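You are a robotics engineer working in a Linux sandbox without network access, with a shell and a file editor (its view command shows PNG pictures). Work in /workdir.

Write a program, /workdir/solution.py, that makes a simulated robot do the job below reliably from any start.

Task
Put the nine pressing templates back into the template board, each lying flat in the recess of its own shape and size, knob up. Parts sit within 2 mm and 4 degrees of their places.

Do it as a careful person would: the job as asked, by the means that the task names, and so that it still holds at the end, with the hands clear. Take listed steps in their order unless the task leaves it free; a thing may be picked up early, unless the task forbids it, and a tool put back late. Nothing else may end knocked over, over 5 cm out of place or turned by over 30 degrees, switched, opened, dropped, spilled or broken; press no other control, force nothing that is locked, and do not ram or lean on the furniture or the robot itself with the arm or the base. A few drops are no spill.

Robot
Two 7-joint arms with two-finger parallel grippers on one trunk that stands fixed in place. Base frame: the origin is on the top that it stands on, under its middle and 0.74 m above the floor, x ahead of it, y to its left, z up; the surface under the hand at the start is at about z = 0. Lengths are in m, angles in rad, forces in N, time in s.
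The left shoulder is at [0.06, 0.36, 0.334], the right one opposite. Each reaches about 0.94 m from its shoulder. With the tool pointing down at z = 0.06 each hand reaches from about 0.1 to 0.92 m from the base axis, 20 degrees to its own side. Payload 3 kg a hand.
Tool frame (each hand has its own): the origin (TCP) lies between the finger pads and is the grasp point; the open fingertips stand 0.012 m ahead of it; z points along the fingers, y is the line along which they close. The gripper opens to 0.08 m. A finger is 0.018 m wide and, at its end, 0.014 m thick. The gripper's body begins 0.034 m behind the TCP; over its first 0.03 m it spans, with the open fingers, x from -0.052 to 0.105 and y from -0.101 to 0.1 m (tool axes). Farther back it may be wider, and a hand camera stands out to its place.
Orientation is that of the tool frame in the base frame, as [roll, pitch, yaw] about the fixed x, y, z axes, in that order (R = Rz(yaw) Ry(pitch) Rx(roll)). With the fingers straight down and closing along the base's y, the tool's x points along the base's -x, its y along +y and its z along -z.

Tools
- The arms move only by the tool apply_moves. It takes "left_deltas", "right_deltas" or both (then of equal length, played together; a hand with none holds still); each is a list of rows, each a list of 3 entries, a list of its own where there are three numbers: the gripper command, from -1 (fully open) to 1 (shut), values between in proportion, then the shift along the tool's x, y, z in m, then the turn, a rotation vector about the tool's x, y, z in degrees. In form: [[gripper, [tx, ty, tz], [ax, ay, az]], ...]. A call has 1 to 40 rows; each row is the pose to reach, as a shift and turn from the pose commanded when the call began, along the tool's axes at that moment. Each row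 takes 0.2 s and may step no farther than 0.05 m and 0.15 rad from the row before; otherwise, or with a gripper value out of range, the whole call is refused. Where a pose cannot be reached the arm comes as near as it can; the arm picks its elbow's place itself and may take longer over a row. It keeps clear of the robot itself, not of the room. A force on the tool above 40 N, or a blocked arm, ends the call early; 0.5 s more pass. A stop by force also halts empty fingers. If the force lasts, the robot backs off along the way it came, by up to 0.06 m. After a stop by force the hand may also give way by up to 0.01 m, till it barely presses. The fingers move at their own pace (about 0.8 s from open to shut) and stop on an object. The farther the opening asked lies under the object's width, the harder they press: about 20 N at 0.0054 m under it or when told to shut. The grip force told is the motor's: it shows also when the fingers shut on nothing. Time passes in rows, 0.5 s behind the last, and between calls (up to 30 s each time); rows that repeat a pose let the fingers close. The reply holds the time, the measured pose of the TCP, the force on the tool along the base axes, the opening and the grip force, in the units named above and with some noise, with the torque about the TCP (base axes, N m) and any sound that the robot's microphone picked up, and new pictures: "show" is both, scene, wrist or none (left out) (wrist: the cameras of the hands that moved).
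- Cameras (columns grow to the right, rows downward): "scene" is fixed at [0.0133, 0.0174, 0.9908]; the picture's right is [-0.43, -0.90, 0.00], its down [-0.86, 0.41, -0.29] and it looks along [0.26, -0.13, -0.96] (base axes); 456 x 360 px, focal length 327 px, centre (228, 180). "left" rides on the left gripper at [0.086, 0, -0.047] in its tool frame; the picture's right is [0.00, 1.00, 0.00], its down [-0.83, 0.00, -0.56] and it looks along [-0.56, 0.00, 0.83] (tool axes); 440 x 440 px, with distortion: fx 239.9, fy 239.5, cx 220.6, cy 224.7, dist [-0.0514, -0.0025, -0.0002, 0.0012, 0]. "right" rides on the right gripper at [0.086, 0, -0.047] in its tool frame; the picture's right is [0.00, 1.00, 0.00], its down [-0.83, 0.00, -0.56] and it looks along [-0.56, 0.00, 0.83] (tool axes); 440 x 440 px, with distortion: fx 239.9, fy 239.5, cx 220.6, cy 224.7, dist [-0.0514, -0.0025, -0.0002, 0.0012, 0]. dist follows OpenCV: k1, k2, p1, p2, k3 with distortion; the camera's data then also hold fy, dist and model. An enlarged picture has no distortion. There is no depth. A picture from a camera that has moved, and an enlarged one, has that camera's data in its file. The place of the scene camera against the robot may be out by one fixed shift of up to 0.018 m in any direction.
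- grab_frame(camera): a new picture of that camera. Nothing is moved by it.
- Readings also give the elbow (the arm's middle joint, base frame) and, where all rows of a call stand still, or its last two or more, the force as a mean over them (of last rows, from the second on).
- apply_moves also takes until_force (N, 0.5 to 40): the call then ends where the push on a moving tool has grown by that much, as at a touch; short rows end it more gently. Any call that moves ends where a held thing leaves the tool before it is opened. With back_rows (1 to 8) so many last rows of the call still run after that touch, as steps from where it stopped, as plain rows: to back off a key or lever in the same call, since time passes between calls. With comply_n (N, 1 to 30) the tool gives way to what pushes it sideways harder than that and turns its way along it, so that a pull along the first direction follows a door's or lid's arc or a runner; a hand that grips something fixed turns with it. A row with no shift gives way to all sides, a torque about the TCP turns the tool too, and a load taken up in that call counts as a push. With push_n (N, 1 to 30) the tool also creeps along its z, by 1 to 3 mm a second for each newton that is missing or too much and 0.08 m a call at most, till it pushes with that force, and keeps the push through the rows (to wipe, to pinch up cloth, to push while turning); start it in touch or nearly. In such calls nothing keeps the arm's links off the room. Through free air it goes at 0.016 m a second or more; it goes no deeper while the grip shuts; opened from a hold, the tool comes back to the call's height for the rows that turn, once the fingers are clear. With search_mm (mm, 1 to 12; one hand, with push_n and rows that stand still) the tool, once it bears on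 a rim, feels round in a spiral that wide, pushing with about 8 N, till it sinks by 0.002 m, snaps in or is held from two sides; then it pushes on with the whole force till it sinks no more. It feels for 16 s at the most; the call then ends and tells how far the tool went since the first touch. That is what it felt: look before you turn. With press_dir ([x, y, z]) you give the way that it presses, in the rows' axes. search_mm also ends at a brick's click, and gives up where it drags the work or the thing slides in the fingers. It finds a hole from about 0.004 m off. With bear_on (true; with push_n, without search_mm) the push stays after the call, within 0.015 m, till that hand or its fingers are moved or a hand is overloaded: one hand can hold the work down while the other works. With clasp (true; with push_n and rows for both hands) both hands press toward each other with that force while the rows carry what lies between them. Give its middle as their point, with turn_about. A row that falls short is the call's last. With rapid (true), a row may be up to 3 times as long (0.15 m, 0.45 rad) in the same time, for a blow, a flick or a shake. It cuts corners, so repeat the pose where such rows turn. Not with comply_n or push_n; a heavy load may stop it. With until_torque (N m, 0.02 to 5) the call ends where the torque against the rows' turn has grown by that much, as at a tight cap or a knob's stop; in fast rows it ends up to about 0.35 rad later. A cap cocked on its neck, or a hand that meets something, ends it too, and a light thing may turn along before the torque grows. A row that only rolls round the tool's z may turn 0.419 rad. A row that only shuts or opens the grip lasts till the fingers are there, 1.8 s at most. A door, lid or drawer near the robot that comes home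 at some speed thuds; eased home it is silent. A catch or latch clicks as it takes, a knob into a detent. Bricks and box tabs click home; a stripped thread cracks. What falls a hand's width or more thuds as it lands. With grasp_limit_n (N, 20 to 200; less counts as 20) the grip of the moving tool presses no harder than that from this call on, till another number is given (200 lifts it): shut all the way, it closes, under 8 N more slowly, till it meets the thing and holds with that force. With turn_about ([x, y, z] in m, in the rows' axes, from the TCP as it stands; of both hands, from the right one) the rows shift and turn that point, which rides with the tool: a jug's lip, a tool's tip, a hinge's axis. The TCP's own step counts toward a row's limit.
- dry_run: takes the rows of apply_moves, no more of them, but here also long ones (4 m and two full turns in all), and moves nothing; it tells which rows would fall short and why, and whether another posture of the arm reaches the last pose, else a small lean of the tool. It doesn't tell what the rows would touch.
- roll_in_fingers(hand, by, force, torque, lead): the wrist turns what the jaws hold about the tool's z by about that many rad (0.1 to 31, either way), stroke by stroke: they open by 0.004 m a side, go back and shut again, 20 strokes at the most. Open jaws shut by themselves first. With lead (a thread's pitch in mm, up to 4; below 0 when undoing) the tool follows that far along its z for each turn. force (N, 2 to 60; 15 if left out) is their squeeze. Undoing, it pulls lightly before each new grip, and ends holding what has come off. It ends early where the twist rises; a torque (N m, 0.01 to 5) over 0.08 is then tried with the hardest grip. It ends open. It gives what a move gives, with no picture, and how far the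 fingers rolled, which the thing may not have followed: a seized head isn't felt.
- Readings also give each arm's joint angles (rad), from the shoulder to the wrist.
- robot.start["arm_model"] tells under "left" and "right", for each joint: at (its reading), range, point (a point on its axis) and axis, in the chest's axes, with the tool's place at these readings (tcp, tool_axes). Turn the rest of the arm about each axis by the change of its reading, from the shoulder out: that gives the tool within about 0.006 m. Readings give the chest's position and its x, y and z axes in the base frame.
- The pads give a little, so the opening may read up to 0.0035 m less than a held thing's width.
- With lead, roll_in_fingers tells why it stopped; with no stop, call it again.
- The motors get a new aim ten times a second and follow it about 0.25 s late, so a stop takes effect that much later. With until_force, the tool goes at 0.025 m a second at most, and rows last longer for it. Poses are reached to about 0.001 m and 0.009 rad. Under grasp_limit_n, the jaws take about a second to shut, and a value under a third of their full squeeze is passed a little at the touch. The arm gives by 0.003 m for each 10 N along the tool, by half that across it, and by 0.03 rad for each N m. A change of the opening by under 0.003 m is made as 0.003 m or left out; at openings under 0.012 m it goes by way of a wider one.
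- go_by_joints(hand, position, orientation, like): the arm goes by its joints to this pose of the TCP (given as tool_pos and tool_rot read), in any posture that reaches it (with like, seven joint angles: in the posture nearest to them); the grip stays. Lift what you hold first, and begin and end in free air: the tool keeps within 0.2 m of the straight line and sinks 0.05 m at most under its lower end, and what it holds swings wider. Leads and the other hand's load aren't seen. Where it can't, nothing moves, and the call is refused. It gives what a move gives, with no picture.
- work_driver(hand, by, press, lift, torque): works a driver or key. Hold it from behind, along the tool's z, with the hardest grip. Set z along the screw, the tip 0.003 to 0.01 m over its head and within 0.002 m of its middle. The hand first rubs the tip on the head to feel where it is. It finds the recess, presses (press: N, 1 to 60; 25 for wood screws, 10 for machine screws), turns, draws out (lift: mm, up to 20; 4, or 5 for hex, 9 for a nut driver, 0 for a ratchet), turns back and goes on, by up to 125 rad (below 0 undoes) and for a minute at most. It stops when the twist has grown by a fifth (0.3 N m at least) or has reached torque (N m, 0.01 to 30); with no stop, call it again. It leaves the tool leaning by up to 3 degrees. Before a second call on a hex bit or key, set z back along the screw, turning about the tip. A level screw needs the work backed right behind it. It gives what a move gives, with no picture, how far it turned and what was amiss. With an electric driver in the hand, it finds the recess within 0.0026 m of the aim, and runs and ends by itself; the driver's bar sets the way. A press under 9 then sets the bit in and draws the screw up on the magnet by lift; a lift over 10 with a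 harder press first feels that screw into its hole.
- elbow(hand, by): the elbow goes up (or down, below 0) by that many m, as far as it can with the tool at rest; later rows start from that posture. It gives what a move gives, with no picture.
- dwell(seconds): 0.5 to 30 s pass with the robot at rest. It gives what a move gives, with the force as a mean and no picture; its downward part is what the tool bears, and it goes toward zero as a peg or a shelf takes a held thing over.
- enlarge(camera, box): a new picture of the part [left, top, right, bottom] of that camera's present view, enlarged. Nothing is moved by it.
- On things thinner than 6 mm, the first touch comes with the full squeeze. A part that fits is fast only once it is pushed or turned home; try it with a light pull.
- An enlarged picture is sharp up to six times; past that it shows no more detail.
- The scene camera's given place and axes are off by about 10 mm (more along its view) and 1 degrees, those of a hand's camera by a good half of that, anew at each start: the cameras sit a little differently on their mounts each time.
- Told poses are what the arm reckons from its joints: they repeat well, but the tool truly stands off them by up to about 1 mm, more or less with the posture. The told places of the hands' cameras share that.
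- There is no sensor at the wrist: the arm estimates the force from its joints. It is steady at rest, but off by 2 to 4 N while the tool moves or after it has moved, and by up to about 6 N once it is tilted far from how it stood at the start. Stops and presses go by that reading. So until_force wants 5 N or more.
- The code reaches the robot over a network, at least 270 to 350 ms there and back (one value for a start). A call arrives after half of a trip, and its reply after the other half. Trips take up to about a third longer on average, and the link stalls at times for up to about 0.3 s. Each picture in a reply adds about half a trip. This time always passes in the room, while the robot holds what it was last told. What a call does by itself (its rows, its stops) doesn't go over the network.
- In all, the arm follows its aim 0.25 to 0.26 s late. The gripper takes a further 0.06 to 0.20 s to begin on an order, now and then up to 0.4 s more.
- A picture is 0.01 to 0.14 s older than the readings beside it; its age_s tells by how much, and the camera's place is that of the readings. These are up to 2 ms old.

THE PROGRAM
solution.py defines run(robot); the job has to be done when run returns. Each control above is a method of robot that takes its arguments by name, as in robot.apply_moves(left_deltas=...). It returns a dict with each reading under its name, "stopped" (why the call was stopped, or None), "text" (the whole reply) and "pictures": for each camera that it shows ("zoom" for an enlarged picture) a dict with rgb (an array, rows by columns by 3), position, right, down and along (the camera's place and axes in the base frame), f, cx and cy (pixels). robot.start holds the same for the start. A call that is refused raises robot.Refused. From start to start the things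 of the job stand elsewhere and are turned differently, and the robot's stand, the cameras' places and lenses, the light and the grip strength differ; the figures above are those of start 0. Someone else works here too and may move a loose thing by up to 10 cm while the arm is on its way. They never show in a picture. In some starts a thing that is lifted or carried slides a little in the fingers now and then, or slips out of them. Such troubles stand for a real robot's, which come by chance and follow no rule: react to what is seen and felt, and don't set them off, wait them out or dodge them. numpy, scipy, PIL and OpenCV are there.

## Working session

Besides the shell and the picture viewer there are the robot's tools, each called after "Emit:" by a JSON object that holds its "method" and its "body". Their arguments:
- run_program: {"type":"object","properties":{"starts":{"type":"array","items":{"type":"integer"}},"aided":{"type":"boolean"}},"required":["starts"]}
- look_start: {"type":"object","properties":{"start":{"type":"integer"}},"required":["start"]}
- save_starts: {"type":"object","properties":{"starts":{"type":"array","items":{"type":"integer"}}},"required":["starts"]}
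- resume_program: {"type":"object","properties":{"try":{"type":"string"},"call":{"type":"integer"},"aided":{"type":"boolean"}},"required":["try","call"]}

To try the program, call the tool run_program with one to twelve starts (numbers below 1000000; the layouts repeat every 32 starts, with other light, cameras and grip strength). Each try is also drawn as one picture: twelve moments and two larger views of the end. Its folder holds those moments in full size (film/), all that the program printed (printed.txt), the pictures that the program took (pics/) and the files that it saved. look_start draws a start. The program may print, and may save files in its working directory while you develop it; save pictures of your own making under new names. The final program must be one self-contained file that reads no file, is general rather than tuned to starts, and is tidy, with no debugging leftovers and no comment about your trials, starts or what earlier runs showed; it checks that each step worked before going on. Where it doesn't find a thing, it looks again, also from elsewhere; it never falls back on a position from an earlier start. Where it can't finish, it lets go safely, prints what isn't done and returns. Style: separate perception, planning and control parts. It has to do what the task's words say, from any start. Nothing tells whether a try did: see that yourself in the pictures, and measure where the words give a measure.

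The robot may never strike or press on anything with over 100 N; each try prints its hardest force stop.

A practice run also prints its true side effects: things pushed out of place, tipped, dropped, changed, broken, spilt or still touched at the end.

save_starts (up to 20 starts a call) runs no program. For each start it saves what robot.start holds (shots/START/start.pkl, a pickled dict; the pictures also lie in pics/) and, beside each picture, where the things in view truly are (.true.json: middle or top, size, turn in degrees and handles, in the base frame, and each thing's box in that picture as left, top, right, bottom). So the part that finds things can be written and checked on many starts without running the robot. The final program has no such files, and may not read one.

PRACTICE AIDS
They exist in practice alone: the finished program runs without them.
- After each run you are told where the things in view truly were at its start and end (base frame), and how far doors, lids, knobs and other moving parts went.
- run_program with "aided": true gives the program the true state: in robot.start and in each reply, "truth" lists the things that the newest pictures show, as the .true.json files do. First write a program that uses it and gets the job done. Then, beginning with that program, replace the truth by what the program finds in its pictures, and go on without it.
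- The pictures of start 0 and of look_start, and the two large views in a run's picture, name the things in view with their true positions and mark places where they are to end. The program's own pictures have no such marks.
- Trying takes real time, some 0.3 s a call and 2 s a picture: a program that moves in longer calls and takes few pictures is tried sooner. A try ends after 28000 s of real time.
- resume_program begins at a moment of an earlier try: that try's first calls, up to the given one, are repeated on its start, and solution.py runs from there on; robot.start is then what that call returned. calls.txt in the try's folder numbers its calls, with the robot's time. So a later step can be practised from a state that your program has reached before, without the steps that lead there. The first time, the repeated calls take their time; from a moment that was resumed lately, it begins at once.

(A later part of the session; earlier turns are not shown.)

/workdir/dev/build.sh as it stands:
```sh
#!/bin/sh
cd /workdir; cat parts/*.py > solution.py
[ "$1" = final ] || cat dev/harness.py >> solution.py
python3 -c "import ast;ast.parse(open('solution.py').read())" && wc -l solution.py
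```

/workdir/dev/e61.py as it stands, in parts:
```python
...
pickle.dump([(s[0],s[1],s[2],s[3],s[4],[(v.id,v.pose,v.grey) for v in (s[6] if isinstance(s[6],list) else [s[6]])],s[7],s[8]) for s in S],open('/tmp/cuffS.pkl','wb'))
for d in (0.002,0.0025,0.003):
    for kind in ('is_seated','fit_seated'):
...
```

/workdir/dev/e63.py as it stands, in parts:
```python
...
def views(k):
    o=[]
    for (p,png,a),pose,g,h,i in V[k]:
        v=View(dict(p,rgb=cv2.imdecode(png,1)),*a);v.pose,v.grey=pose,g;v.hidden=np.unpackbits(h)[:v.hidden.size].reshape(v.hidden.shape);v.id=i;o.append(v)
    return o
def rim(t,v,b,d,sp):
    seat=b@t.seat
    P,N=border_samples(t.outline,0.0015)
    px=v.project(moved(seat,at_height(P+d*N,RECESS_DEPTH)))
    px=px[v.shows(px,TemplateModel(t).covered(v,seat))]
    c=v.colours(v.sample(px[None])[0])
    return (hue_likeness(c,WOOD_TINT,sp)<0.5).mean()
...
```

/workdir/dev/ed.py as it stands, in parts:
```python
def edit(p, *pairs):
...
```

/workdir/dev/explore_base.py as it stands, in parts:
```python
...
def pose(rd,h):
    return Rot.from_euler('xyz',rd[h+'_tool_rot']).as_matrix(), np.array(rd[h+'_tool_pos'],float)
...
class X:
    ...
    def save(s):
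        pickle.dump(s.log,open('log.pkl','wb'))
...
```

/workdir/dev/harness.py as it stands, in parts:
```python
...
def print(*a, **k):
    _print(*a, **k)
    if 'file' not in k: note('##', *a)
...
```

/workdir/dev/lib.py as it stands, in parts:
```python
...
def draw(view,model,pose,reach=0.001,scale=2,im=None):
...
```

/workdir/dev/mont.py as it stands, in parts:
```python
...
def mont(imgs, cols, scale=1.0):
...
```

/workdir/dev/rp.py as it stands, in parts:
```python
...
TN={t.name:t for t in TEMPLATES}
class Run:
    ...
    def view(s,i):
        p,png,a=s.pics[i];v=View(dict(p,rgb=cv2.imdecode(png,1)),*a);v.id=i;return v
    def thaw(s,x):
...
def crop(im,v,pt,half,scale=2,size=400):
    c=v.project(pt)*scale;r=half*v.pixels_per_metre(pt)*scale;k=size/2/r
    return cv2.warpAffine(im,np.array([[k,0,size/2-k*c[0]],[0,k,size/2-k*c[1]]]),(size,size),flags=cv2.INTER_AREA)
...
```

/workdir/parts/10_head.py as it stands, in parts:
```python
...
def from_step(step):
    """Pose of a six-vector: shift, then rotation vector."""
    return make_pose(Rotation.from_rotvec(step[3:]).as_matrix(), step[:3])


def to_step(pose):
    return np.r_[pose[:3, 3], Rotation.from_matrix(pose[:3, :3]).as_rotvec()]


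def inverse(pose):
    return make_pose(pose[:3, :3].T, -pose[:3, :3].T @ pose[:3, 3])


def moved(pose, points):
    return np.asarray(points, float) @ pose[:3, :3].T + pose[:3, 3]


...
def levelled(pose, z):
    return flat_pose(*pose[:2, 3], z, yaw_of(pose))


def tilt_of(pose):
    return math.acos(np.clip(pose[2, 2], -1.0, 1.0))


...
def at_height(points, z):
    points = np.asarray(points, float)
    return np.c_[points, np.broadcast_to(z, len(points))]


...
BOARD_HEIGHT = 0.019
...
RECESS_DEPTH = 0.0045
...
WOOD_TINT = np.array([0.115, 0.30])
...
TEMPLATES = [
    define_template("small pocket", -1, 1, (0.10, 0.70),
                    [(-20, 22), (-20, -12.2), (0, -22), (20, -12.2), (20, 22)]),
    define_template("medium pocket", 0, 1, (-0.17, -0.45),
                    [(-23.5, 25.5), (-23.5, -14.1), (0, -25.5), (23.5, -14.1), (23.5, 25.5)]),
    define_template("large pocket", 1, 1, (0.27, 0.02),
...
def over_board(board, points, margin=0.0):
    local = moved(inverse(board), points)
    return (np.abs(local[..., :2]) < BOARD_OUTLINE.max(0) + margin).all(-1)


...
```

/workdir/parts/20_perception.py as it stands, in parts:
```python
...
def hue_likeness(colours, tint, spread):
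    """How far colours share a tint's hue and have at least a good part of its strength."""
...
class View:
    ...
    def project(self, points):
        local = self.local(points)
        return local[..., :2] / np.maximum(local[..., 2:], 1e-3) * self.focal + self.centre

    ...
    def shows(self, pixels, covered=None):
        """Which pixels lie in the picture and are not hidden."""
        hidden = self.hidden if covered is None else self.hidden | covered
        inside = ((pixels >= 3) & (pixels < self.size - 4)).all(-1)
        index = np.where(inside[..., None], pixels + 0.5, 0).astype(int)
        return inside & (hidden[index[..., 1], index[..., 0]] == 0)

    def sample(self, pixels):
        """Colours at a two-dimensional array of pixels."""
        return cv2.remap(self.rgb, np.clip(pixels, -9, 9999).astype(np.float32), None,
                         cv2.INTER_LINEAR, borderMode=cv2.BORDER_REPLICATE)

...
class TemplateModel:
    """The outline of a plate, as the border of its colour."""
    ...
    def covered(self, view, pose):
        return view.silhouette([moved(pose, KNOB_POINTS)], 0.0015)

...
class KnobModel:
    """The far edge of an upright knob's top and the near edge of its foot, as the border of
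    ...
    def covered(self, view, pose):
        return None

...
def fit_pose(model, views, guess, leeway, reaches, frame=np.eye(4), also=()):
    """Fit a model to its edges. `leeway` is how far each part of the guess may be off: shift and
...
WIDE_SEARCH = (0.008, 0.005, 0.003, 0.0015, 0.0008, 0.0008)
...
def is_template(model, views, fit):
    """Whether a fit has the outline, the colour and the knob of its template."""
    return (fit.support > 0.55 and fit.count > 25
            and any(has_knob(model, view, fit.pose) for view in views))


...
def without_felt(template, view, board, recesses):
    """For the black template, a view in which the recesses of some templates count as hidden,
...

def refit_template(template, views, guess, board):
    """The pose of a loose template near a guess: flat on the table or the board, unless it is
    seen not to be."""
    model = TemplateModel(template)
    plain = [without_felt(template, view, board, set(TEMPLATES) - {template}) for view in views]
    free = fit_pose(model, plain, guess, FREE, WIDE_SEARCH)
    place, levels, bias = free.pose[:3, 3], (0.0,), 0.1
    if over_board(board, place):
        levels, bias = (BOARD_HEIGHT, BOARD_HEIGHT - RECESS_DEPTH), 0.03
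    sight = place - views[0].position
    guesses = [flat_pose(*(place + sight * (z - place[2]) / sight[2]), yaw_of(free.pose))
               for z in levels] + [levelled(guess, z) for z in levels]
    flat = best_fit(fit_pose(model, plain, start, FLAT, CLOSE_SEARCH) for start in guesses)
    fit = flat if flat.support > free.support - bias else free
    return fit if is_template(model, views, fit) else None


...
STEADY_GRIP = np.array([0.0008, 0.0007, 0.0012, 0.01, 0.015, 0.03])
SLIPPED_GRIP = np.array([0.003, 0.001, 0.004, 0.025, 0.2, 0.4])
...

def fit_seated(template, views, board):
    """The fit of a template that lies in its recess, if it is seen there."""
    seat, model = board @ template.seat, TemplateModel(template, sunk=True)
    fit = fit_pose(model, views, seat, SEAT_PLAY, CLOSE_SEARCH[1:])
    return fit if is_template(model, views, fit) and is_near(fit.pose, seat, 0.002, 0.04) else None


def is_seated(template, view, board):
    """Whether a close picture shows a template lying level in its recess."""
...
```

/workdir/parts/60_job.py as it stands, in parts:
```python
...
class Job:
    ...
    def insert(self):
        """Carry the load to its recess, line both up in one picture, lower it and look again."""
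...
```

```bash
cd /workdir && python3 - <<'E'
import sys; sys.path.insert(0,'dev')
from ed import edit
edit('parts/20_perception.py',
('''def refit_template(template, views, guess, board):
    """The pose of a loose template near a guess: flat on the table or the board, unless it is
    seen not to be."""
    model = TemplateModel(template)
    plain = [without_felt(template, view, board, set(TEMPLATES) - {template}) for view in views]
''','''def fit_by_knob(model, views, guess):
    """The fit of a plate that lies on the board or leans in a recess, led by its knob."""
    knob, guess = KnobModel(model), levelled(guess, BOARD_HEIGHT - RECESS_DEPTH / 3)
    rough = fit_pose(knob, views, guess, (0.005, 0.005, 0.001, 0.12, 0.12, 0.01), WIDE_SEARCH)
    return fit_pose(model, views, rough.pose, (0.002, 0.002, 0.0008, 0.08, 0.08, 0.1),
                    CLOSE_SEARCH, also=[knob])


def refit_template(template, views, guess, board):
    """The pose of a loose template near a guess: flat on the table or the board, unless it is
    seen not to be."""
    model = TemplateModel(template)
    plain = [without_felt(template, view, board, set(TEMPLATES) - {template}) for view in views]
    if template.is_black and over_board(board, guess[:3, 3]) and tilt_of(guess) < 0.3:
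        fit = fit_by_knob(model, plain, guess)
        if is_template(model, views, fit):
            return fit
'''),
('''def fit_seated(template, views, board):
    """The fit of a template that lies in its recess, if it is seen there."""
    seat, model = board @ template.seat, TemplateModel(template, sunk=True)
''','''def hides_rim(model, view, seat):
    """Whether some of the wood round a recess is hidden, as by a plate that rests on the rim."""
    ring = moved(seat, at_height(model.points + 0.002 * model.normals, RECESS_DEPTH))
    pixels = view.project(ring)
    colours = view.colours(view.sample(pixels[None])[0])
    hidden = hue_likeness(colours, WOOD_TINT, 0.2) < 0.5
    return np.mean(hidden & view.shows(pixels, model.covered(view, seat))) > 0.05


def fit_seated(template, views, board):
    """The fit of a template that lies in its recess, if it is seen there."""
    seat, model = board @ template.seat, TemplateModel(template, sunk=True)
    if template.is_black and any(hides_rim(model, view, seat) for view in views):
        return None
'''))
E
cd dev; cat > e66.py <<'E'
from e63 import *
from collections import Counter
C=Counter();E=[];rng=np.random.default_rng(0)
for k,s in enumerate(S):
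    vs=views(k);b=s[6]
    r=is_seated(cuff,vs[0],b) if s[1]=='is_seated' else bool(fit_seated(cuff,vs,b))
    C[s[1],'good' if s[2] else 'bad','was',s[3],'now',bool(r)]+=1
    if s[1]=='is_seated':
        g=b@cuff.seat@from_step(np.r_[rng.normal(0,0.0015,2),0,0,0,rng.normal(0,0.02)])
        f=refit_template(cuff,vs,g,b)
        if f is None: E.append([s[2]]+[np.nan]*4);continue
        e=(moved(f.pose,(0,0,0.012))-s[7])*1000
        E.append([s[2],np.linalg.norm(e[:2]),abs(e[2]),abs(np.degrees(tilt_of(f.pose))-(s[4] or 0)),f.support])
for c in sorted(C): print(c,C[c])
E=np.array(E)
for g in (0,1):
    e=E[E[:,0]==g,1:];print(g,'none',np.isnan(e[:,0]).sum(),'xy',np.nanpercentile(e[:,0],[50,90,100]),'z',np.nanpercentile(e[:,1],[50,90,100]),'tilt',np.nanpercentile(e[:,2],[50,90,100]),'sup',np.nanpercentile(e[:,3],[0,10,50]))
E
python3 e66.py
cat > e67.py <<'E'
from rp import *
cuff=TN['cuff'];model=TemplateModel(cuff);knob=[KnobModel(model)]
def fg(view, grip, also):
    guess = view.tool @ grip
    steady = fit_pose(model, [view], guess, STEADY_GRIP, CLOSE_SEARCH, grip, also)
    if steady.support > 0.95: return steady
    slips = [(0, 0, drop, 0, pitch, turn) for drop, pitch, turn in ((0, 0, 0), (0.004, 0, 0), (0, -0.2, 0), (0, 0.2, 0), (0, 0, -0.3), (0, 0, 0.3))]
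    slipped = max((fit_pose(model, [view], view.tool @ from_step(slip) @ grip, SLIPPED_GRIP, WIDE_SEARCH, grip, also) for slip in np.array(slips)), key=lambda fit: fit.count * fit.support)
    return slipped if slipped.support > steady.support + 0.08 else steady
out=[];ims=[]
for d in sorted(glob.glob('/workdir/runs/02[3-9]_start*/log.pkl')):
    n=d.split('/')[3]; rn=n[:3]+'_'+n[9:]; R=Run(rn)
    for n,a,r,T in R.events:
        if n=='fit_grip' and a[0][1]=='cuff':
            t,v,g=R.thaw(a);c=np.array(T['cuff template']['centre'])
            f0,f1=fg(v,g,()),fg(v,g,knob)
            e0,e1=[(moved(f.pose,(0,0,0.012))-c)*1000 for f in (f0,f1)]
            dd=to_step(inverse(f0.pose)@f1.pose)
            out.append((np.linalg.norm(e0[:2]),np.linalg.norm(e1[:2]),abs(e0[2]),abs(e1[2]),f0.support,f1.support))
            if np.linalg.norm(dd[:3])>0.001 or np.linalg.norm(dd[3:])>0.03: print(rn,v.id,e0,e1,np.degrees(dd[3:]),round(f0.support,2),round(f1.support,2))
            if len(ims)<6 and len(out)%30==0: ims.append(crop(draw(v,knob[0],f1.pose,0.001,scale=2,im=draw(v,model,f1.pose)),v,f1.pose[:3,3],0.04,2,400))
o=np.array(out);print(len(o));print(np.percentile(o,[5,50,90,97,100],axis=0))
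cv2.imwrite('../view/a.png',mont(ims,3))
E
python3 e67.py
```

```text
('fit_seated', 'bad', 'was', False, 'now', False) 16
('fit_seated', 'bad', 'was', True, 'now', False) 1
('fit_seated', 'good', 'was', False, 'now', False) 18
('fit_seated', 'good', 'was', True, 'now', False) 1
('fit_seated', 'good', 'was', True, 'now', True) 65
('is_seated', 'bad', 'was', False, 'now', False) 86
('is_seated', 'bad', 'was', True, 'now', False) 6
('is_seated', 'good', 'was', False, 'now', False) 1
('is_seated', 'good', 'was', True, 'now', True) 121
0 none 1 xy [0.79 1.34 9.76] z [ 1.22  1.89 13.76] tilt [0.46 1.76 8.32] sup [0.56 0.66 0.78]
1 none 0 xy [0.85 1.88 2.52] z [2.82 3.56 5.49] tilt [1.12 3.51 5.38] sup [0.56 0.68 0.85]
023_22 63 [-1.1   0.03  0.84] [ 0.39 -0.81  2.48] [ 1.72  1.49 -0.54] 0.89 0.86
023_27 71 [-0.5  -0.25  1.7 ] [-1.14 -0.    2.52] [-0.69  0.72  0.76] 0.96 0.96
023_27 72 [-0.72 -1.08  1.58] [-1.27 -0.86  2.31] [-0.76  0.81  0.87] 0.94 0.97
023_28 31 [ 1.28  1.63 -0.58] [1.   1.21 1.32] [-2.33 -1.3  -0.8 ] 1.0 0.95
023_28 32 [ 1.26  1.57 -0.31] [0.96 1.24 1.49] [-1.32 -1.35 -1.13] 1.0 0.94
024_11 40 [ 0.5  -1.06 -0.13] [-0.06 -0.66  1.83] [-1.21  1.22  1.03] 0.97 0.92
024_30 24 [ 0.75 -0.03  0.84] [-0.   -0.72  1.79] [-1.57 -1.04 -0.81] 0.98 0.79
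026_104 32 [1.62 0.56 0.66] [1.22 0.17 2.24] [-0.52 -0.39 -0.87] 1.0 0.87
026_105 44 [-0.2   0.39  1.93] [-0.22  0.3   2.42] [-1.56  1.19  0.55] 1.0 0.99
026_105 45 [0.32 0.09 1.31] [-0.05  0.19  1.89] [ 2.52 -0.62  0.07] 0.99 0.82
026_112 60 [-0.66  0.34  0.77] [0.15 1.66 1.65] [ 2.09  1.96 -1.19] 0.89 0.6
027_215 43 [-1.   -1.46  5.18] [-0.41 -0.77  3.31] [ 1.55 -1.19 -0.58] 0.85 0.82
027_215 44 [-1.84 -1.19  5.6 ] [-0.8  -0.73  3.17] [ 1.89 -0.94 -0.37] 0.85 0.81
027_215 45 [-1.47 -0.48  4.97] [-0.56 -0.23  2.53] [3.7  1.73 0.72] 0.86 0.82
028_197 49 [-1.2  -1.42  0.27] [-0.37 -0.51  2.22] [ 1.37 -1.44  0.38] 0.85 0.68
029_11 49 [-0.43 -0.04  0.92] [-0.85  1.49 -0.29] [-0.27 -0.18  0.18] 0.95 0.64
029_11 64 [-2.61 -1.89 -0.77] [0.2  0.39 2.05] [-0.75 -0.36  0.12] 0.96 0.71
029_18 85 [1.23 0.32 0.23] [0.76 0.09 1.68] [-0.05  4.19  1.4 ] 0.99 0.9
029_18 86 [ 1.13  0.86 -0.28] [0.6  0.36 1.36] [-0.33  3.5   1.32] 0.99 0.89
029_2 43 [0.39 0.15 1.02] [ 0.12 -0.21  2.07] [0.15 1.53 0.06] 0.91 0.82
029_2 44 [ 0.47 -0.22  0.61] [ 0.2  -0.56  1.76] [-0.26  2.18  0.51] 0.95 0.89
029_2 71 [ 0.6  -1.16  1.43] [-0.34 -0.7   2.77] [-0.89 -0.85 -0.6 ] 0.96 0.87
029_2002 63 [0.15 0.4  1.25] [0.14 1.07 1.44] [-0.29  3.66  0.5 ] 0.99 0.91
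029_2002 64 [-0.02  1.12  0.17] [-0.06  1.19  1.07] [0.05 3.26 0.14] 1.0 0.91
204
[[0.16 0.16 0.33 0.58 0.68 0.56]
 [0.71 0.68 1.12 1.39 0.95 0.86]
 [1.44 1.31 2.05 2.31 1.   0.93]
 [2.02 1.83 2.99 2.79 1.   0.97]
 [3.22 2.87 5.6  3.45 1.   1.  ]]
```

```bash
cd /workdir && sh dev/build.sh; cat dev/cuff_test.py >> solution.py
```

```text
2710 solution.py
```

Emit:
{"method": "run_program", "body": {"starts": [2002,197,2,11,215,12], "aided": true}}

```text
start 2002: the program ran to its end; ended at 729 s after 449 calls; force stops 0; side effects: none; picture: runs/030_start2002/film.png
truly, at the start (base frame, m): template board middle [0.4, -0.161, 0.01], turned -87.0 degrees; cuff template middle [0.191, -0.297, 0.012], turned 82.0 degrees; placket template middle [0.116, -0.104, 0.012], turned 107.0 degrees; flap template middle [0.223, -0.007, 0.012], turned -114.0 degrees; red collar template middle [0.356, -0.422, 0.012], turned 147.0 degrees; round pocket template middle [0.204, 0.179, 0.012], turned 122.0 degrees; green collar template middle [0.377, 0.129, 0.012], turned 47.0 degrees; small pocket template middle [0.439, -0.366, 0.012], turned 7.0 degrees; medium pocket template middle [0.172, 0.094, 0.012], turned 11.0 degrees; large pocket template middle [0.167, -0.209, 0.012], turned 105.0 degrees; brass punch middle [0.498, -0.5, 0.038], turned -90.0 degrees; template leaflet middle [0.641, -0.115, 0.133], turned -90.0 degrees; black die middle [0.446, -0.5, 0.024], turned -90.0 degrees; black punch middle [0.498, -0.55, 0.038], turned -90.0 degrees; punch block middle [0.472, -0.525, 0.012], turned -90.0 degrees; brass die middle [0.446, -0.55, 0.024], turned -90.0 degrees
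truly, at the end (base frame, m): template board middle [0.4, -0.162, 0.01], turned -87.0 degrees; cuff template middle [0.323, -0.077, 0.026], turned -87.0 degrees; placket template middle [0.116, -0.104, 0.012], turned 107.0 degrees; flap template middle [0.223, -0.007, 0.012], turned -114.0 degrees; red collar template middle [0.356, -0.422, 0.012], turned 147.0 degrees; round pocket template middle [0.204, 0.179, 0.012], turned 122.0 degrees; green collar template middle [0.377, 0.129, 0.012], turned 47.0 degrees; small pocket template middle [0.439, -0.366, 0.012], turned 7.0 degrees; medium pocket template middle [0.172, 0.094, 0.012], turned 11.0 degrees; large pocket template middle [0.167, -0.209, 0.012], turned 105.0 degrees; black punch middle [0.498, -0.55, 0.038], turned -90.0 degrees; brass punch middle [0.498, -0.5, 0.038], turned -90.0 degrees; brass die middle [0.446, -0.55, 0.024], turned -90.0 degrees; black die middle [0.446, -0.5, 0.024], turned -90.0 degrees; punch block middle [0.472, -0.525, 0.012], turned -90.0 degrees; slug pan middle [0.345, -0.614, 0.007], turned -96.0 degrees
cuff: it stayed 6.9 mm above its seat
cuff: in its recess
cuff: in its recess
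cuff: in its recess
cuff: in its recess
Not done: small pocket, medium pocket, large pocket, red collar, round pocket, green collar, placket, flap

start 197: the program ran to its end; ended at 585 s after 378 calls; force stops 0; side effects: none; picture: runs/030_start197/film.png
truly, at the start (base frame, m): template board middle [0.35, -0.098, 0.01], turned -87.0 degrees; cuff template middle [0.365, -0.297, 0.012], turned -20.0 degrees; placket template middle [0.149, -0.22, 0.012], turned 88.0 degrees; flap template middle [0.16, -0.017, 0.012], turned -172.0 degrees; red collar template middle [0.074, -0.099, 0.012], turned -41.0 degrees; round pocket template middle [0.514, 0.137, 0.012], turned 179.0 degrees; green collar template middle [0.15, 0.06, 0.012], turned -160.0 degrees; small pocket template middle [0.44, -0.377, 0.012], turned -146.0 degrees; medium pocket template middle [0.175, 0.156, 0.012], turned 28.0 degrees; large pocket template middle [0.204, -0.352, 0.012], turned -11.0 degrees; cone cup middle [0.412, 0.227, 0.007], turned -90.0 degrees; template leaflet middle [0.594, -0.129, 0.133], turned -90.0 degrees; brass punch middle [0.448, -0.5, 0.038], turned -90.0 degrees; cone cup middle [0.412, 0.315, 0.007], turned -90.0 degrees; black die middle [0.396, -0.5, 0.024], turned -90.0 degrees; black punch middle [0.448, -0.55, 0.038], turned -90.0 degrees
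truly, at the end (base frame, m): template board middle [0.35, -0.098, 0.01], turned -87.0 degrees; cuff template middle [0.271, -0.015, 0.026], turned -86.0 degrees; placket template middle [0.149, -0.22, 0.012], turned 88.0 degrees; flap template middle [0.16, -0.017, 0.012], turned -172.0 degrees; red collar template middle [0.074, -0.099, 0.012], turned -41.0 degrees; round pocket template middle [0.514, 0.137, 0.012], turned 179.0 degrees; green collar template middle [0.15, 0.06, 0.012], turned -160.0 degrees; small pocket template middle [0.44, -0.377, 0.012], turned -146.0 degrees; medium pocket template middle [0.175, 0.156, 0.012], turned 28.0 degrees; large pocket template middle [0.204, -0.352, 0.012], turned -11.0 degrees; black punch middle [0.448, -0.55, 0.038], turned -90.0 degrees; brass punch middle [0.448, -0.5, 0.038], turned -90.0 degrees; brass die middle [0.396, -0.55, 0.024], turned -90.0 degrees; black die middle [0.396, -0.5, 0.024], turned -90.0 degrees; cone stand leaflet middle [0.586, 0.46, 0.133], turned -90.0 degrees; punch block middle [0.422, -0.525, 0.012], turned -90.0 degrees
cuff: the fingers are empty
cuff: it has left the fingers
cuff: in its recess
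cuff: in its recess
cuff: in its recess
Not done: small pocket, medium pocket, large pocket, red collar, round pocket, green collar, placket, flap

start 2: the program ran to its end; ended at 678 s after 436 calls; force stops 0; side effects: none; picture: runs/030_start2/film.png
truly, at the start (base frame, m): template board middle [0.396, -0.097, 0.01], turned -88.0 degrees; cuff template middle [0.502, -0.395, 0.012], turned -111.0 degrees; placket template middle [0.204, -0.109, 0.012], turned 88.0 degrees; flap template middle [0.159, 0.155, 0.012], turned -101.0 degrees; red collar template middle [0.325, -0.351, 0.012], turned -127.0 degrees; round pocket template middle [0.343, 0.098, 0.012], turned 129.0 degrees; green collar template middle [0.091, -0.101, 0.012], turned -162.0 degrees; small pocket template middle [0.239, -0.287, 0.012], turned 75.0 degrees; medium pocket template middle [0.183, 0.066, 0.012], turned -131.0 degrees; large pocket template middle [0.1, -0.218, 0.012], turned 67.0 degrees; template leaflet middle [0.641, -0.115, 0.133], turned -90.0 degrees; brass punch middle [0.498, -0.5, 0.038], turned -90.0 degrees; black die middle [0.446, -0.5, 0.024], turned -90.0 degrees; black punch middle [0.498, -0.55, 0.038], turned -90.0 degrees; brass die middle [0.446, -0.55, 0.024], turned -90.0 degrees; punch block middle [0.472, -0.525, 0.012], turned -90.0 degrees
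truly, at the end (base frame, m): template board middle [0.397, -0.097, 0.01], turned -88.0 degrees; cuff template middle [0.32, -0.012, 0.026], turned -88.0 degrees; placket template middle [0.204, -0.109, 0.012], turned 88.0 degrees; flap template middle [0.159, 0.155, 0.012], turned -101.0 degrees; red collar template middle [0.325, -0.351, 0.012], turned -127.0 degrees; round pocket template middle [0.343, 0.098, 0.012], turned 129.0 degrees; green collar template middle [0.091, -0.101, 0.012], turned -162.0 degrees; small pocket template middle [0.239, -0.287, 0.012], turned 75.0 degrees; medium pocket template middle [0.183, 0.066, 0.012], turned -131.0 degrees; large pocket template middle [0.1, -0.218, 0.012], turned 67.0 degrees; black punch middle [0.498, -0.55, 0.038], turned -90.0 degrees; brass punch middle [0.498, -0.5, 0.038], turned -90.0 degrees; brass die middle [0.446, -0.55, 0.024], turned -90.0 degrees; black die middle [0.446, -0.5, 0.024], turned -90.0 degrees; punch block middle [0.472, -0.525, 0.012], turned -90.0 degrees; slug pan middle [0.345, -0.614, 0.007], turned -96.0 degrees
cuff: in its recess
cuff: in its recess
cuff: in its recess
cuff: in its recess
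cuff: in its recess
Not done: small pocket, medium pocket, large pocket, red collar, round pocket, green collar, placket, flap

start 11: the program ran to its end; ended at 644 s after 399 calls; force stops 0; side effects: none; picture: runs/030_start11/film.png
truly, at the start (base frame, m): template board middle [0.396, -0.117, 0.01], turned -91.0 degrees; cuff template middle [0.362, -0.363, 0.012], turned 14.0 degrees; placket template middle [0.122, -0.15, 0.012], turned 159.0 degrees; flap template middle [0.209, 0.141, 0.012], turned 127.0 degrees; red collar template middle [0.211, -0.346, 0.012], turned -47.0 degrees; round pocket template middle [0.488, 0.107, 0.012], turned 12.0 degrees; green collar template middle [0.208, -0.107, 0.012], turned -74.0 degrees; small pocket template middle [0.563, -0.356, 0.012], turned -144.0 degrees; medium pocket template middle [0.366, 0.102, 0.012], turned 177.0 degrees; large pocket template middle [0.136, 0.011, 0.012], turned -118.0 degrees; brass punch middle [0.498, -0.5, 0.038], turned -90.0 degrees; template leaflet middle [0.638, -0.087, 0.133], turned -90.0 degrees; black punch middle [0.498, -0.55, 0.038], turned -90.0 degrees; black die middle [0.446, -0.5, 0.024], turned -90.0 degrees; brass die middle [0.446, -0.55, 0.024], turned -90.0 degrees; punch block middle [0.472, -0.525, 0.012], turned -90.0 degrees
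truly, at the end (base frame, m): template board middle [0.396, -0.118, 0.01], turned -91.0 degrees; cuff template middle [0.325, -0.028, 0.029], turned -89.0 degrees; placket template middle [0.122, -0.15, 0.012], turned 159.0 degrees; flap template middle [0.209, 0.141, 0.012], turned 127.0 degrees; round pocket template middle [0.488, 0.107, 0.012], turned 12.0 degrees; green collar template middle [0.208, -0.107, 0.012], turned -74.0 degrees; small pocket template middle [0.563, -0.356, 0.012], turned -144.0 degrees; medium pocket template middle [0.366, 0.102, 0.012], turned 177.0 degrees; large pocket template middle [0.136, 0.011, 0.012], turned -118.0 degrees; black punch middle [0.498, -0.55, 0.038], turned -90.0 degrees; brass punch middle [0.498, -0.5, 0.038], turned -90.0 degrees; brass die middle [0.446, -0.55, 0.024], turned -90.0 degrees; black die middle [0.446, -0.5, 0.024], turned -90.0 degrees; punch block middle [0.472, -0.525, 0.012], turned -90.0 degrees; slug pan middle [0.345, -0.614, 0.007], turned -96.0 degrees; cone stand base middle [0.404, 0.46, 0.024], turned -90.0 degrees
cuff: in its recess
cuff: in its recess
cuff: in its recess
cuff: in its recess
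Not done: small pocket, medium pocket, large pocket, red collar, round pocket, green collar, placket, flap

start 215: the program ran to its end; ended at 590 s after 366 calls; force stops 0; side effects: none; picture: runs/030_start215/film.png
truly, at the start (base frame, m): template board middle [0.392, -0.244, 0.01], turned -89.0 degrees; cuff template middle [0.475, -0.497, 0.012], turned 83.0 degrees; placket template middle [0.358, -0.004, 0.012], turned -52.0 degrees; flap template middle [0.172, 0.039, 0.012], turned 149.0 degrees; red collar template middle [0.303, -0.471, 0.012], turned 103.0 degrees; round pocket template middle [0.498, 0.032, 0.012], turned 106.0 degrees; green collar template middle [0.231, -0.185, 0.012], turned 84.0 degrees; small pocket template middle [0.222, -0.351, 0.012], turned -20.0 degrees; medium pocket template middle [0.074, -0.176, 0.012], turned -150.0 degrees; large pocket template middle [0.224, -0.473, 0.012], turned -107.0 degrees; brass punch middle [0.498, -0.6, 0.038], turned -90.0 degrees; black die middle [0.446, -0.6, 0.024], turned -90.0 degrees; black punch middle [0.498, -0.65, 0.038], turned -90.0 degrees; template leaflet middle [0.638, -0.233, 0.133], turned -91.0 degrees; brass die middle [0.446, -0.65, 0.024], turned -90.0 degrees; punch block middle [0.472, -0.625, 0.012], turned -90.0 degrees
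truly, at the end (base frame, m): template board middle [0.392, -0.244, 0.01], turned -89.0 degrees; cuff template middle [0.317, -0.157, 0.026], turned -89.0 degrees; placket template middle [0.358, -0.004, 0.012], turned -52.0 degrees; flap template middle [0.172, 0.039, 0.012], turned 149.0 degrees; red collar template middle [0.303, -0.471, 0.012], turned 103.0 degrees; round pocket template middle [0.498, 0.032, 0.012], turned 106.0 degrees; green collar template middle [0.231, -0.185, 0.012], turned 84.0 degrees; small pocket template middle [0.222, -0.351, 0.012], turned -20.0 degrees; medium pocket template middle [0.074, -0.176, 0.012], turned -150.0 degrees; large pocket template middle [0.224, -0.473, 0.012], turned -107.0 degrees; brass punch middle [0.498, -0.6, 0.038], turned -90.0 degrees; black die middle [0.446, -0.6, 0.024], turned -90.0 degrees; black punch middle [0.498, -0.65, 0.038], turned -90.0 degrees; brass die middle [0.446, -0.65, 0.024], turned -90.0 degrees; punch block middle [0.472, -0.625, 0.012], turned -90.0 degrees
cuff: it doesn't lie where it was seen before
cuff: in its recess
cuff: in its recess
cuff: in its recess
Not done: small pocket, medium pocket, large pocket, red collar, round pocket, green collar, placket, flap

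start 12: the program ran to its end; ended at 700 s after 392 calls; force stops 0; side effects: none; picture: runs/030_start12/film.png
truly, at the start (base frame, m): template board middle [0.315, -0.454, 0.01], turned -92.0 degrees; cuff template middle [0.426, -0.705, 0.012], turned -86.0 degrees; placket template middle [0.129, -0.141, 0.012], turned 2.0 degrees; flap template middle [0.133, -0.464, 0.012], turned 64.0 degrees; red collar template middle [0.07, -0.608, 0.012], turned 21.0 degrees; round pocket template middle [0.446, -0.251, 0.012], turned -6.0 degrees; green collar template middle [0.322, -0.215, 0.012], turned 98.0 degrees; small pocket template middle [0.181, -0.655, 0.012], turned 18.0 degrees; medium pocket template middle [0.245, -0.237, 0.012], turned -119.0 degrees; large pocket template middle [0.291, -0.665, 0.012], turned 106.0 degrees; cone stand leaflet middle [0.586, 0.11, 0.133], turned -90.0 degrees; cone cup middle [0.412, -0.035, 0.007], turned -90.0 degrees; cone cup middle [0.412, -0.123, 0.007], turned -90.0 degrees; felt pad middle [0.303, -0.041, 0.021], turned -90.0 degrees; cone stand base middle [0.354, 0.11, 0.024], turned -90.0 degrees; felt pad middle [0.303, -0.109, 0.021], turned -90.0 degrees
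truly, at the end (base frame, m): template board middle [0.315, -0.455, 0.01], turned -92.0 degrees; cuff template middle [0.244, -0.365, 0.026], turned -92.0 degrees; placket template middle [0.129, -0.141, 0.012], turned 2.0 degrees; flap template middle [0.133, -0.464, 0.012], turned 64.0 degrees; red collar template middle [0.07, -0.608, 0.012], turned 21.0 degrees; round pocket template middle [0.446, -0.251, 0.012], turned -6.0 degrees; green collar template middle [0.314, -0.27, 0.012], turned 97.0 degrees; small pocket template middle [0.181, -0.655, 0.012], turned 18.0 degrees; medium pocket template middle [0.245, -0.237, 0.012], turned -119.0 degrees; large pocket template middle [0.291, -0.665, 0.012], turned 106.0 degrees; template leaflet middle [0.591, -0.465, 0.133], turned -90.0 degrees
cuff: in its recess
cycle there is no room for the hand
cuff: in its recess
cuff: in its recess
Not done: small pocket, medium pocket, large pocket, red collar, round pocket, green collar, placket, flap
```

```bash
cd /workdir && grep -H CYCLE runs/030_start*/notes.txt | grep -v offset | sed 's/runs.030_start//; s/.notes.txt:\[[^]]*\]//' | cut -c1-80 | sed 's/^[0-9]* //' | sort | uniq -c; tail -22 runs/030_start11/notes.txt | cut -c1-170; grep -H "is_seated cuff\|fit_seated cuff" runs/030*/notes.txt | grep -v " 26.\] y\S* t0" | grep -v "False\|None" | sed 's/runs.030_start//; s/.notes.txt//' | cut -c1-170; grep -h "refit_template cuff" runs/030*/notes.txt | cut -c1-130 | grep -v " 12\.\]" | head -40
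```

```text
      1 CYCLE FALSE POSITIVE
     14 CYCLE check says False truly False
      1 CYCLE check says True truly False
     14 CYCLE check says True truly True
      1 CYCLE end True truly False
     29 CYCLE end True truly True
[599s c376 p84] sight_board [ 397.2 -117.6   18.9] y-90.9 t0.0 sup 0.80 n270 (0.0s)
[599s c376 p84] is_seated cuff False sup 0.48 n56 [-0.6 -1.3 -0.4] [0.1 0.  0.6] tilt 2.1 TRUE [325. -28.  29.] y-89.0 t9 (0.0s)
[604s c379 p85] search_moved_board [ 396.4 -117.4   19.2] y-90.7 t0.1 (0.3s)
[608s c382 p86] search_moved_board [ 396.6 -117.2   19.2] y-90.8 t0.2 (0.4s)
[608s c382 p86] fit_seated cuff None TRUE [325. -28.  29.] y-89.0 t9 (0.0s)
[613s c385 p87] sight_board [ 397.2 -116.9   19. ] y-90.7 t0.1 sup 0.87 n145 (0.0s)
[613s c385 p87] is_seated cuff False sup 0.23 n27 [-0.1  0.   0.1] [0.  0.  0.2] tilt 0.4 TRUE [325. -28.  29.] y-89.0 t9 (0.0s)
[613s c385 p87] refit_template cuff sup 0.66 n98 [327.8 -27.8  18.2] y-89.3 t8.4 TRUE [325. -28.  29.] y-89.0 t9 (0.0s)
[615s c387 p88] search cuff [326.8 -29.9  20.9] y-88.5 t0.6 0.66 (2.9s)
[615s c387 p88] refit_template cuff sup 0.71 n106 [327.9 -27.5  17.9] y-89.6 t8.4 TRUE [325. -28.  29.] y-89.0 t9 (0.0s)
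[624s c391 p89] sight_board [ 397.2 -117.7   19. ] y-90.8 t0.0 sup 0.79 n286 (0.0s)
[624s c391 p89] is_seated cuff False sup 0.38 n45 [-0.6 -1.3 -0.4] [0.1 0.  0.5] tilt 1.9 TRUE [325. -28.  29.] y-89.0 t9 (0.0s)
[624s c391 p89] refit_template cuff sup 0.65 n99 [328.2 -28.4  17.9] y-89.4 t8.7 TRUE [325. -28.  29.] y-89.0 t9 (0.0s)
[626s c393 p90] search cuff [327.4 -26.5  20.4] y-89.9 t0.8 0.64 (4.1s)
[626s c393 p90] refit_template cuff sup 0.73 n112 [328.5 -28.7  17.4] y-89.5 t8.9 TRUE [325. -28.  29.] y-89.0 t9 (0.0s)
[626s c393 p90] CYCLE check says False truly False
[626s c393 p90] plan cuff 0.4 right flip 0 lean 0.00 spot None (0.5s)
[638s c397 p91] sight_board [ 396.1 -117.    19.2] y-90.7 t0.1 sup 0.94 n148 (0.0s)
[638s c397 p91] is_seated cuff True sup 0.62 n72 [ 0.8  0.7 -0.3] [0.  0.  1.2] tilt 2.5 TRUE [325. -28.  29.] y-89.0 t9 (0.0s)
[638s c397 p91] ## cuff: in its recess
[638s c397 p91] CYCLE end True truly False
[643s c399 p91] ## Not done: small pocket, medium pocket, large pocket, red collar, round pocket, green collar, placket, flap
11:[229s c140 p34] is_seated cuff True sup 0.62 n73 [ 0.9 -0.1 -0.9] [-0.  -0.1  0. ] tilt 0.6 TRUE [323. -30.  29.] y-90.0 t4 (0.1s)
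11:[249s c153 p38] is_seated cuff True sup 0.63 n74 [ 0.9 -0.1 -0.9] [ 0.  -0.1  0. ] tilt 0.7 TRUE [323. -30.  29.] y-90.0 t4 (0.0s)
11:[638s c397 p91] is_seated cuff True sup 0.62 n72 [ 0.8  0.7 -0.3] [0.  0.  1.2] tilt 2.5 TRUE [325. -28.  29.] y-89.0 t9 (0.0s)
2:[331s c209 p51] is_seated cuff True sup 0.68 n79 [-0.1 -1.8  0.2] [ 0.1 -0.   0.6] tilt 1.7 TRUE [319. -12.  29.] y-87.0 t11 (0.1s)
[362s c223 p52] refit_template cuff sup 0.90 n127 [321.2 -28.2  19. ] y-92.6 t9.4 TRUE [323. -28.  29.] y-93.0 t9 (0.0s)
[367s c227 p53] refit_template cuff sup 0.94 n133 [321.3 -28.2  18.8] y-92.6 t9.5 TRUE [323. -28.  29.] y-93.0 t9 (0.0s)
[371s c230 p54] refit_template cuff sup 0.96 n137 [321.5 -28.6  18.5] y-92.7 t9.6 TRUE [323. -28.  29.] y-93.0 t9 (0.0s)
[613s c385 p87] refit_template cuff sup 0.66 n98 [327.8 -27.8  18.2] y-89.3 t8.4 TRUE [325. -28.  29.] y-89.0 t9 (0.0s)
[615s c387 p88] refit_template cuff sup 0.71 n106 [327.9 -27.5  17.9] y-89.6 t8.4 TRUE [325. -28.  29.] y-89.0 t9 (0.0s)
[624s c391 p89] refit_template cuff sup 0.65 n99 [328.2 -28.4  17.9] y-89.4 t8.7 TRUE [325. -28.  29.] y-89.0 t9 (0.0s)
[626s c393 p90] refit_template cuff sup 0.73 n112 [328.5 -28.7  17.4] y-89.5 t8.9 TRUE [325. -28.  29.] y-89.0 t9 (0.0s)
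[554s c314 p65] refit_template cuff sup 0.77 n117 [ 243.1 -368.6   18.4] y-89.6 t1.3 TRUE [ 243. -368.   29.] y-92.0 t4 (0.0s)
[556s c316 p66] refit_template cuff sup 0.90 n142 [ 244.9 -369.4   17.9] y-92.7 t5.2 TRUE [ 243. -368.   29.] y-92.0 t4 (0.0s)
[567s c320 p67] refit_template cuff sup 0.79 n114 [ 243.8 -369.1   18. ] y-91.2 t4.4 TRUE [ 243. -368.   29.] y-92.0 t4 (0.0s)
[570s c322 p68] refit_template cuff sup 0.62 n89 [ 243.9 -369.1   17.8] y-91.2 t4.1 TRUE [ 243. -368.   29.] y-92.0 t4 (0.0s)
[583s c326 p69] refit_template cuff sup 0.81 n92 [ 245.6 -364.6   22.7] y-90.0 t5.7 TRUE [ 243. -368.   29.] y-92.0 t4 (0.1s)
[585s c328 p70] refit_template cuff sup 0.71 n99 [ 241.  -369.3   18.1] y-91.3 t4.1 TRUE [ 243. -368.   29.] y-92.0 t4 (0.0s)
[295s c189 p46] refit_template cuff sup 0.78 n113 [271.3 -10.6  18.1] y-87.9 t3.6 TRUE [271. -12.  29.] y-88.0 t4 (0.1s)
[297s c191 p47] refit_template cuff sup 0.92 n132 [272.  -10.5  17.8] y-86.8 t3.4 TRUE [271. -12.  29.] y-88.0 t4 (0.0s)
[307s c195 p48] refit_template cuff sup 0.81 n117 [271.1 -10.5  18.2] y-87.6 t4.4 TRUE [271. -12.  29.] y-88.0 t4 (0.1s)
[309s c197 p49] refit_template cuff sup 0.88 n128 [271.8 -10.1  17.7] y-86.9 t3.5 TRUE [271. -12.  29.] y-88.0 t4 (0.0s)
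[320s c201 p50] refit_template cuff sup 0.87 n137 [270.8 -10.6  18.3] y-88.0 t3.7 TRUE [271. -12.  29.] y-88.0 t4 (0.1s)
[531s c345 p81] refit_template cuff sup 0.79 n114 [270.7 -10.5  18. ] y-85.8 t3.9 TRUE [271. -12.  29.] y-86.0 t4 (0.1s)
[533s c347 p82] refit_template cuff sup 0.90 n130 [271.5 -10.4  17.7] y-85.0 t3.5 TRUE [271. -12.  29.] y-86.0 t4 (0.1s)
[542s c351 p83] refit_template cuff sup 0.94 n136 [270.5 -10.5  18.7] y-85.3 t4.7 TRUE [271. -12.  29.] y-86.0 t4 (0.0s)
[548s c355 p84] refit_template cuff sup 0.77 n111 [270.6 -10.2  17.9] y-85.8 t3.8 TRUE [271. -12.  29.] y-86.0 t4 (0.0s)
[550s c357 p85] refit_template cuff sup 0.85 n123 [271.4 -10.1  17.8] y-85.1 t3.4 TRUE [271. -12.  29.] y-86.0 t4 (0.0s)
[223s c141 p36] refit_template cuff sup 0.78 n112 [319.9 -15.5  18.7] y-89.8 t4.6 TRUE [319. -14.  29.] y-89.0 t4 (0.1s)
[225s c143 p37] refit_template cuff sup 0.71 n101 [320.7 -15.5  17.8] y-88.9 t2.8 TRUE [319. -14.  29.] y-89.0 t4 (0.0s)
[234s c147 p38] refit_template cuff sup 0.69 n99 [320.2 -15.8  17.7] y-89.3 t4.0 TRUE [319. -14.  29.] y-89.0 t4 (0.1s)
[236s c149 p39] refit_template cuff sup 0.84 n121 [320.8 -15.7  17.7] y-90.0 t3.6 TRUE [319. -14.  29.] y-89.0 t4 (0.0s)
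[247s c152 p40] refit_template cuff sup 0.85 n135 [319.  -15.2  18.6] y-89.2 t4.6 TRUE [319. -14.  29.] y-89.0 t4 (0.0s)
[249s c154 p41] refit_template cuff sup 0.80 n126 [318.5 -15.1  18.2] y-88.6 t4.9 TRUE [319. -14.  29.] y-89.0 t4 (0.0s)
[351s c222 p55] refit_template cuff sup 0.91 n128 [317.6 -13.3  19. ] y-87.8 t9.1 TRUE [319. -12.  29.] y-87.0 t11 (0.0s)
[357s c226 p56] refit_template cuff sup 0.84 n119 [318.  -13.   18.4] y-88.1 t9.1 TRUE [319. -12.  29.] y-87.0 t11 (0.1s)
[359s c228 p57] refit_template cuff sup 0.78 n109 [318.3 -13.4  17.9] y-87.8 t9.4 TRUE [319. -12.  29.] y-87.0 t11 (0.0s)
[372s c232 p58] refit_template cuff sup 0.80 n115 [317.2 -13.3  18.6] y-87.2 t12.5 TRUE [319. -12.  29.] y-87.0 t11 (0.0s)
[374s c234 p59] refit_template cuff sup 0.64 n91 [319.  -13.8  18. ] y-87.1 t1.3 TRUE [319. -12.  29.] y-87.0 t11 (0.0s)
[530s c337 p81] refit_template cuff sup 0.91 n128 [317.7 -12.4  18.9] y-90.8 t9.0 TRUE [319. -12.  29.] y-91.0 t10 (0.0s)
[536s c341 p82] refit_template cuff sup 0.92 n130 [317.6 -12.3  18.7] y-90.7 t9.4 TRUE [319. -12.  29.] y-91.0 t10 (0.0s)
[541s c344 p83] refit_template cuff sup 0.90 n129 [317.4 -12.7  18.7] y-90.8 t9.5 TRUE [319. -12.  29.] y-91.0 t10 (0.1s)
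[633s c407 p97] refit_template cuff sup 0.90 n128 [317.6 -12.5  18.7] y-89.9 t1.8 TRUE [317. -12.  30.] y-90.0 t3 (0.0s)
[639s c411 p98] refit_template cuff sup 0.90 n128 [317.3 -12.7  19. ] y-90.9 t2.7 TRUE [317. -12.  30.] y-90.0 t3 (0.1s)
[645s c415 p99] refit_template cuff sup 0.90 n130 [317.3 -12.3  19. ] y-90.0 t2.0 TRUE [317. -12.  30.] y-90.0 t3 (0.1s)
```

```bash
cd /workdir/dev && sed -i "s#02\[3-9\]_start#0[23][03-9]_start#; s#^for d in (0.002,0.0025,0.003):#for d in ():#" e61.py && sed -i "s#n=d.split('/')\[3\]; rn#n=d.split('/')[3]\n    if n<'023': continue\n    rn#" e61.py && python3 e61.py && rm /tmp/cuffV.pkl && cat > e68.py <<'E'
from e63 import *
model=TemplateModel(cuff);knob=KnobModel(model)
X=[]
for k,s in enumerate(S):
    vs=views(k);b=s[6];seat=b@cuff.seat
    f=fit_pose(knob,vs,seat,(0.003,0.003,0.0001,0.12,0.12,0.01),WIDE_SEARCH[1:])
    rel=inverse(seat)@f.pose
    head,foot=[np.linalg.norm((moved(rel,(0,0,z))-(0,0,z))[:2])*1000 for z in (0.022,0.004)]
    g=fit_pose(knob,vs,seat,(0.003,0.003,0.0001,0.001,0.001,0.01),WIDE_SEARCH[1:]);sh=np.linalg.norm((inverse(seat)@g.pose)[:2,3])*1000
    r=is_seated(cuff,vs[0],b) if s[1]=='is_seated' else bool(fit_seated(cuff,vs,b))
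    fs=fit_seated(cuff,vs,b)
    rim=any(hides_rim(model,v,seat) for v in vs)
    X.append((s[1]=='is_seated',s[2],bool(r),rim,head,foot,np.degrees(tilt_of(rel)),f.support,sh,g.support,fs.support if fs else 0))
X=np.array(X,float);np.save('/tmp/X.npy',X)
for close in (1,0):
    m=X[:,0]==close
    print('close',close,(m&(X[:,1]==1)).sum(),(m&(X[:,1]==0)).sum())
    print('good head,foot,tilt,sup,shift,sup,fsup\n',np.percentile(X[m&(X[:,1]==1),4:],[0,1,5,50,95,99,100],axis=0))
    print('bad\n',np.percentile(X[m&(X[:,1]==0),4:],[0,1,5,50],axis=0))
    print('bad, rim silent\n',X[m&(X[:,1]==0)&(X[:,3]==0),2:])
E
python3 e68.py
```

```text
536
close 1 194 182
good head,foot,tilt,sup,shift,sup,fsup
 [[0.04 0.02 0.21 0.5  0.08 0.5  0.6 ]
 [0.06 0.09 0.57 0.5  0.1  0.5  0.69]
 [0.26 0.15 0.74 0.5  0.18 0.5  0.75]
 [0.9  0.62 1.42 0.96 0.75 0.96 0.92]
 [1.58 1.07 2.31 1.   1.3  1.   1.  ]
 [1.81 1.37 2.74 1.   1.55 1.   1.  ]
 [2.1  1.68 2.81 1.   1.91 1.   1.  ]]
bad
 [[1.11 0.3  1.34 0.21 0.29 0.18 0.  ]
 [1.13 0.54 1.43 0.49 0.51 0.42 0.  ]
 [1.64 1.05 2.19 0.54 1.08 0.5  0.  ]
 [3.4  2.74 5.81 1.   2.56 0.61 0.  ]]
bad, rim silent
 [[ 0.    0.    4.35  2.47  8.46  0.61  1.85  0.39  0.  ]
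 [ 0.    0.    4.18  1.38 10.61  0.93  1.72  0.46  0.58]
 [ 0.    0.    2.08  1.44  8.11  0.93  1.45  0.68  0.79]
 [ 0.    0.    1.71  0.55  6.64  0.71  1.08  0.5   0.59]
 [ 0.    0.    2.43  1.04  8.92  1.    0.96  0.61  0.55]
 [ 0.    0.    2.34  1.04  8.78  1.    0.95  0.61  0.63]
 [ 0.    0.    3.57  0.77 11.6   0.93  0.81  0.57  0.58]
 [ 0.    0.    2.39  1.45  3.64  0.61  1.61  0.57  0.  ]
 [ 0.    0.    2.84  1.39  5.38  0.64  1.59  0.57  0.  ]
 [ 1.    0.    2.43  1.36  8.56  1.    1.69  0.61  0.62]
 [ 1.    0.    2.45  1.29  8.29  0.89  1.74  0.61  0.63]
 [ 0.    0.    4.36  2.44  9.53  0.64  3.44  0.5   0.  ]
 [ 0.    0.    3.99  1.66  9.85  0.93  1.92  0.43  0.  ]
 [ 0.    0.    3.7   0.3  12.35  0.93  0.38  0.5   0.  ]
 [ 1.    0.    1.4   0.71  2.19  0.43  1.2   0.46  0.62]
 [ 0.    0.    2.36  0.8   5.08  0.68  1.68  0.54  0.  ]
 [ 0.    0.    1.65  0.9   5.25  0.68  1.21  0.54  0.57]
 [ 0.    0.    1.96  1.3   2.47  0.61  1.41  0.57  0.  ]
 [ 1.    0.    1.87  1.2   2.52  0.57  1.3   0.57  0.68]
 [ 0.    0.    1.82  1.21  2.31  0.61  1.31  0.57  0.  ]
 [ 0.    0.    2.41  0.98 10.12  1.    0.68  0.5   0.  ]]
close 0 128 32
good head,foot,tilt,sup,shift,sup,fsup
 [[0.06 0.1  0.32 0.64 0.13 0.5  0.  ]
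 [0.09 0.15 0.43 0.65 0.15 0.51 0.  ]
 [0.19 0.24 0.89 0.68 0.25 0.58 0.  ]
 [0.53 0.7  2.31 0.7  0.61 0.66 0.69]
 [1.22 1.24 3.57 0.82 1.27 0.8  0.83]
 [1.81 1.34 4.06 0.92 1.39 0.8  0.85]
 [1.97 1.41 4.16 0.93 1.5  0.82 0.97]]
bad
 [[0.28 0.24 0.84 0.39 0.32 0.29 0.  ]
 [0.29 0.25 1.02 0.4  0.32 0.29 0.  ]
 [0.33 0.43 1.59 0.41 0.33 0.3  0.  ]
 [1.7  1.05 3.09 0.48 1.24 0.45 0.  ]]
bad, rim silent
 []
```

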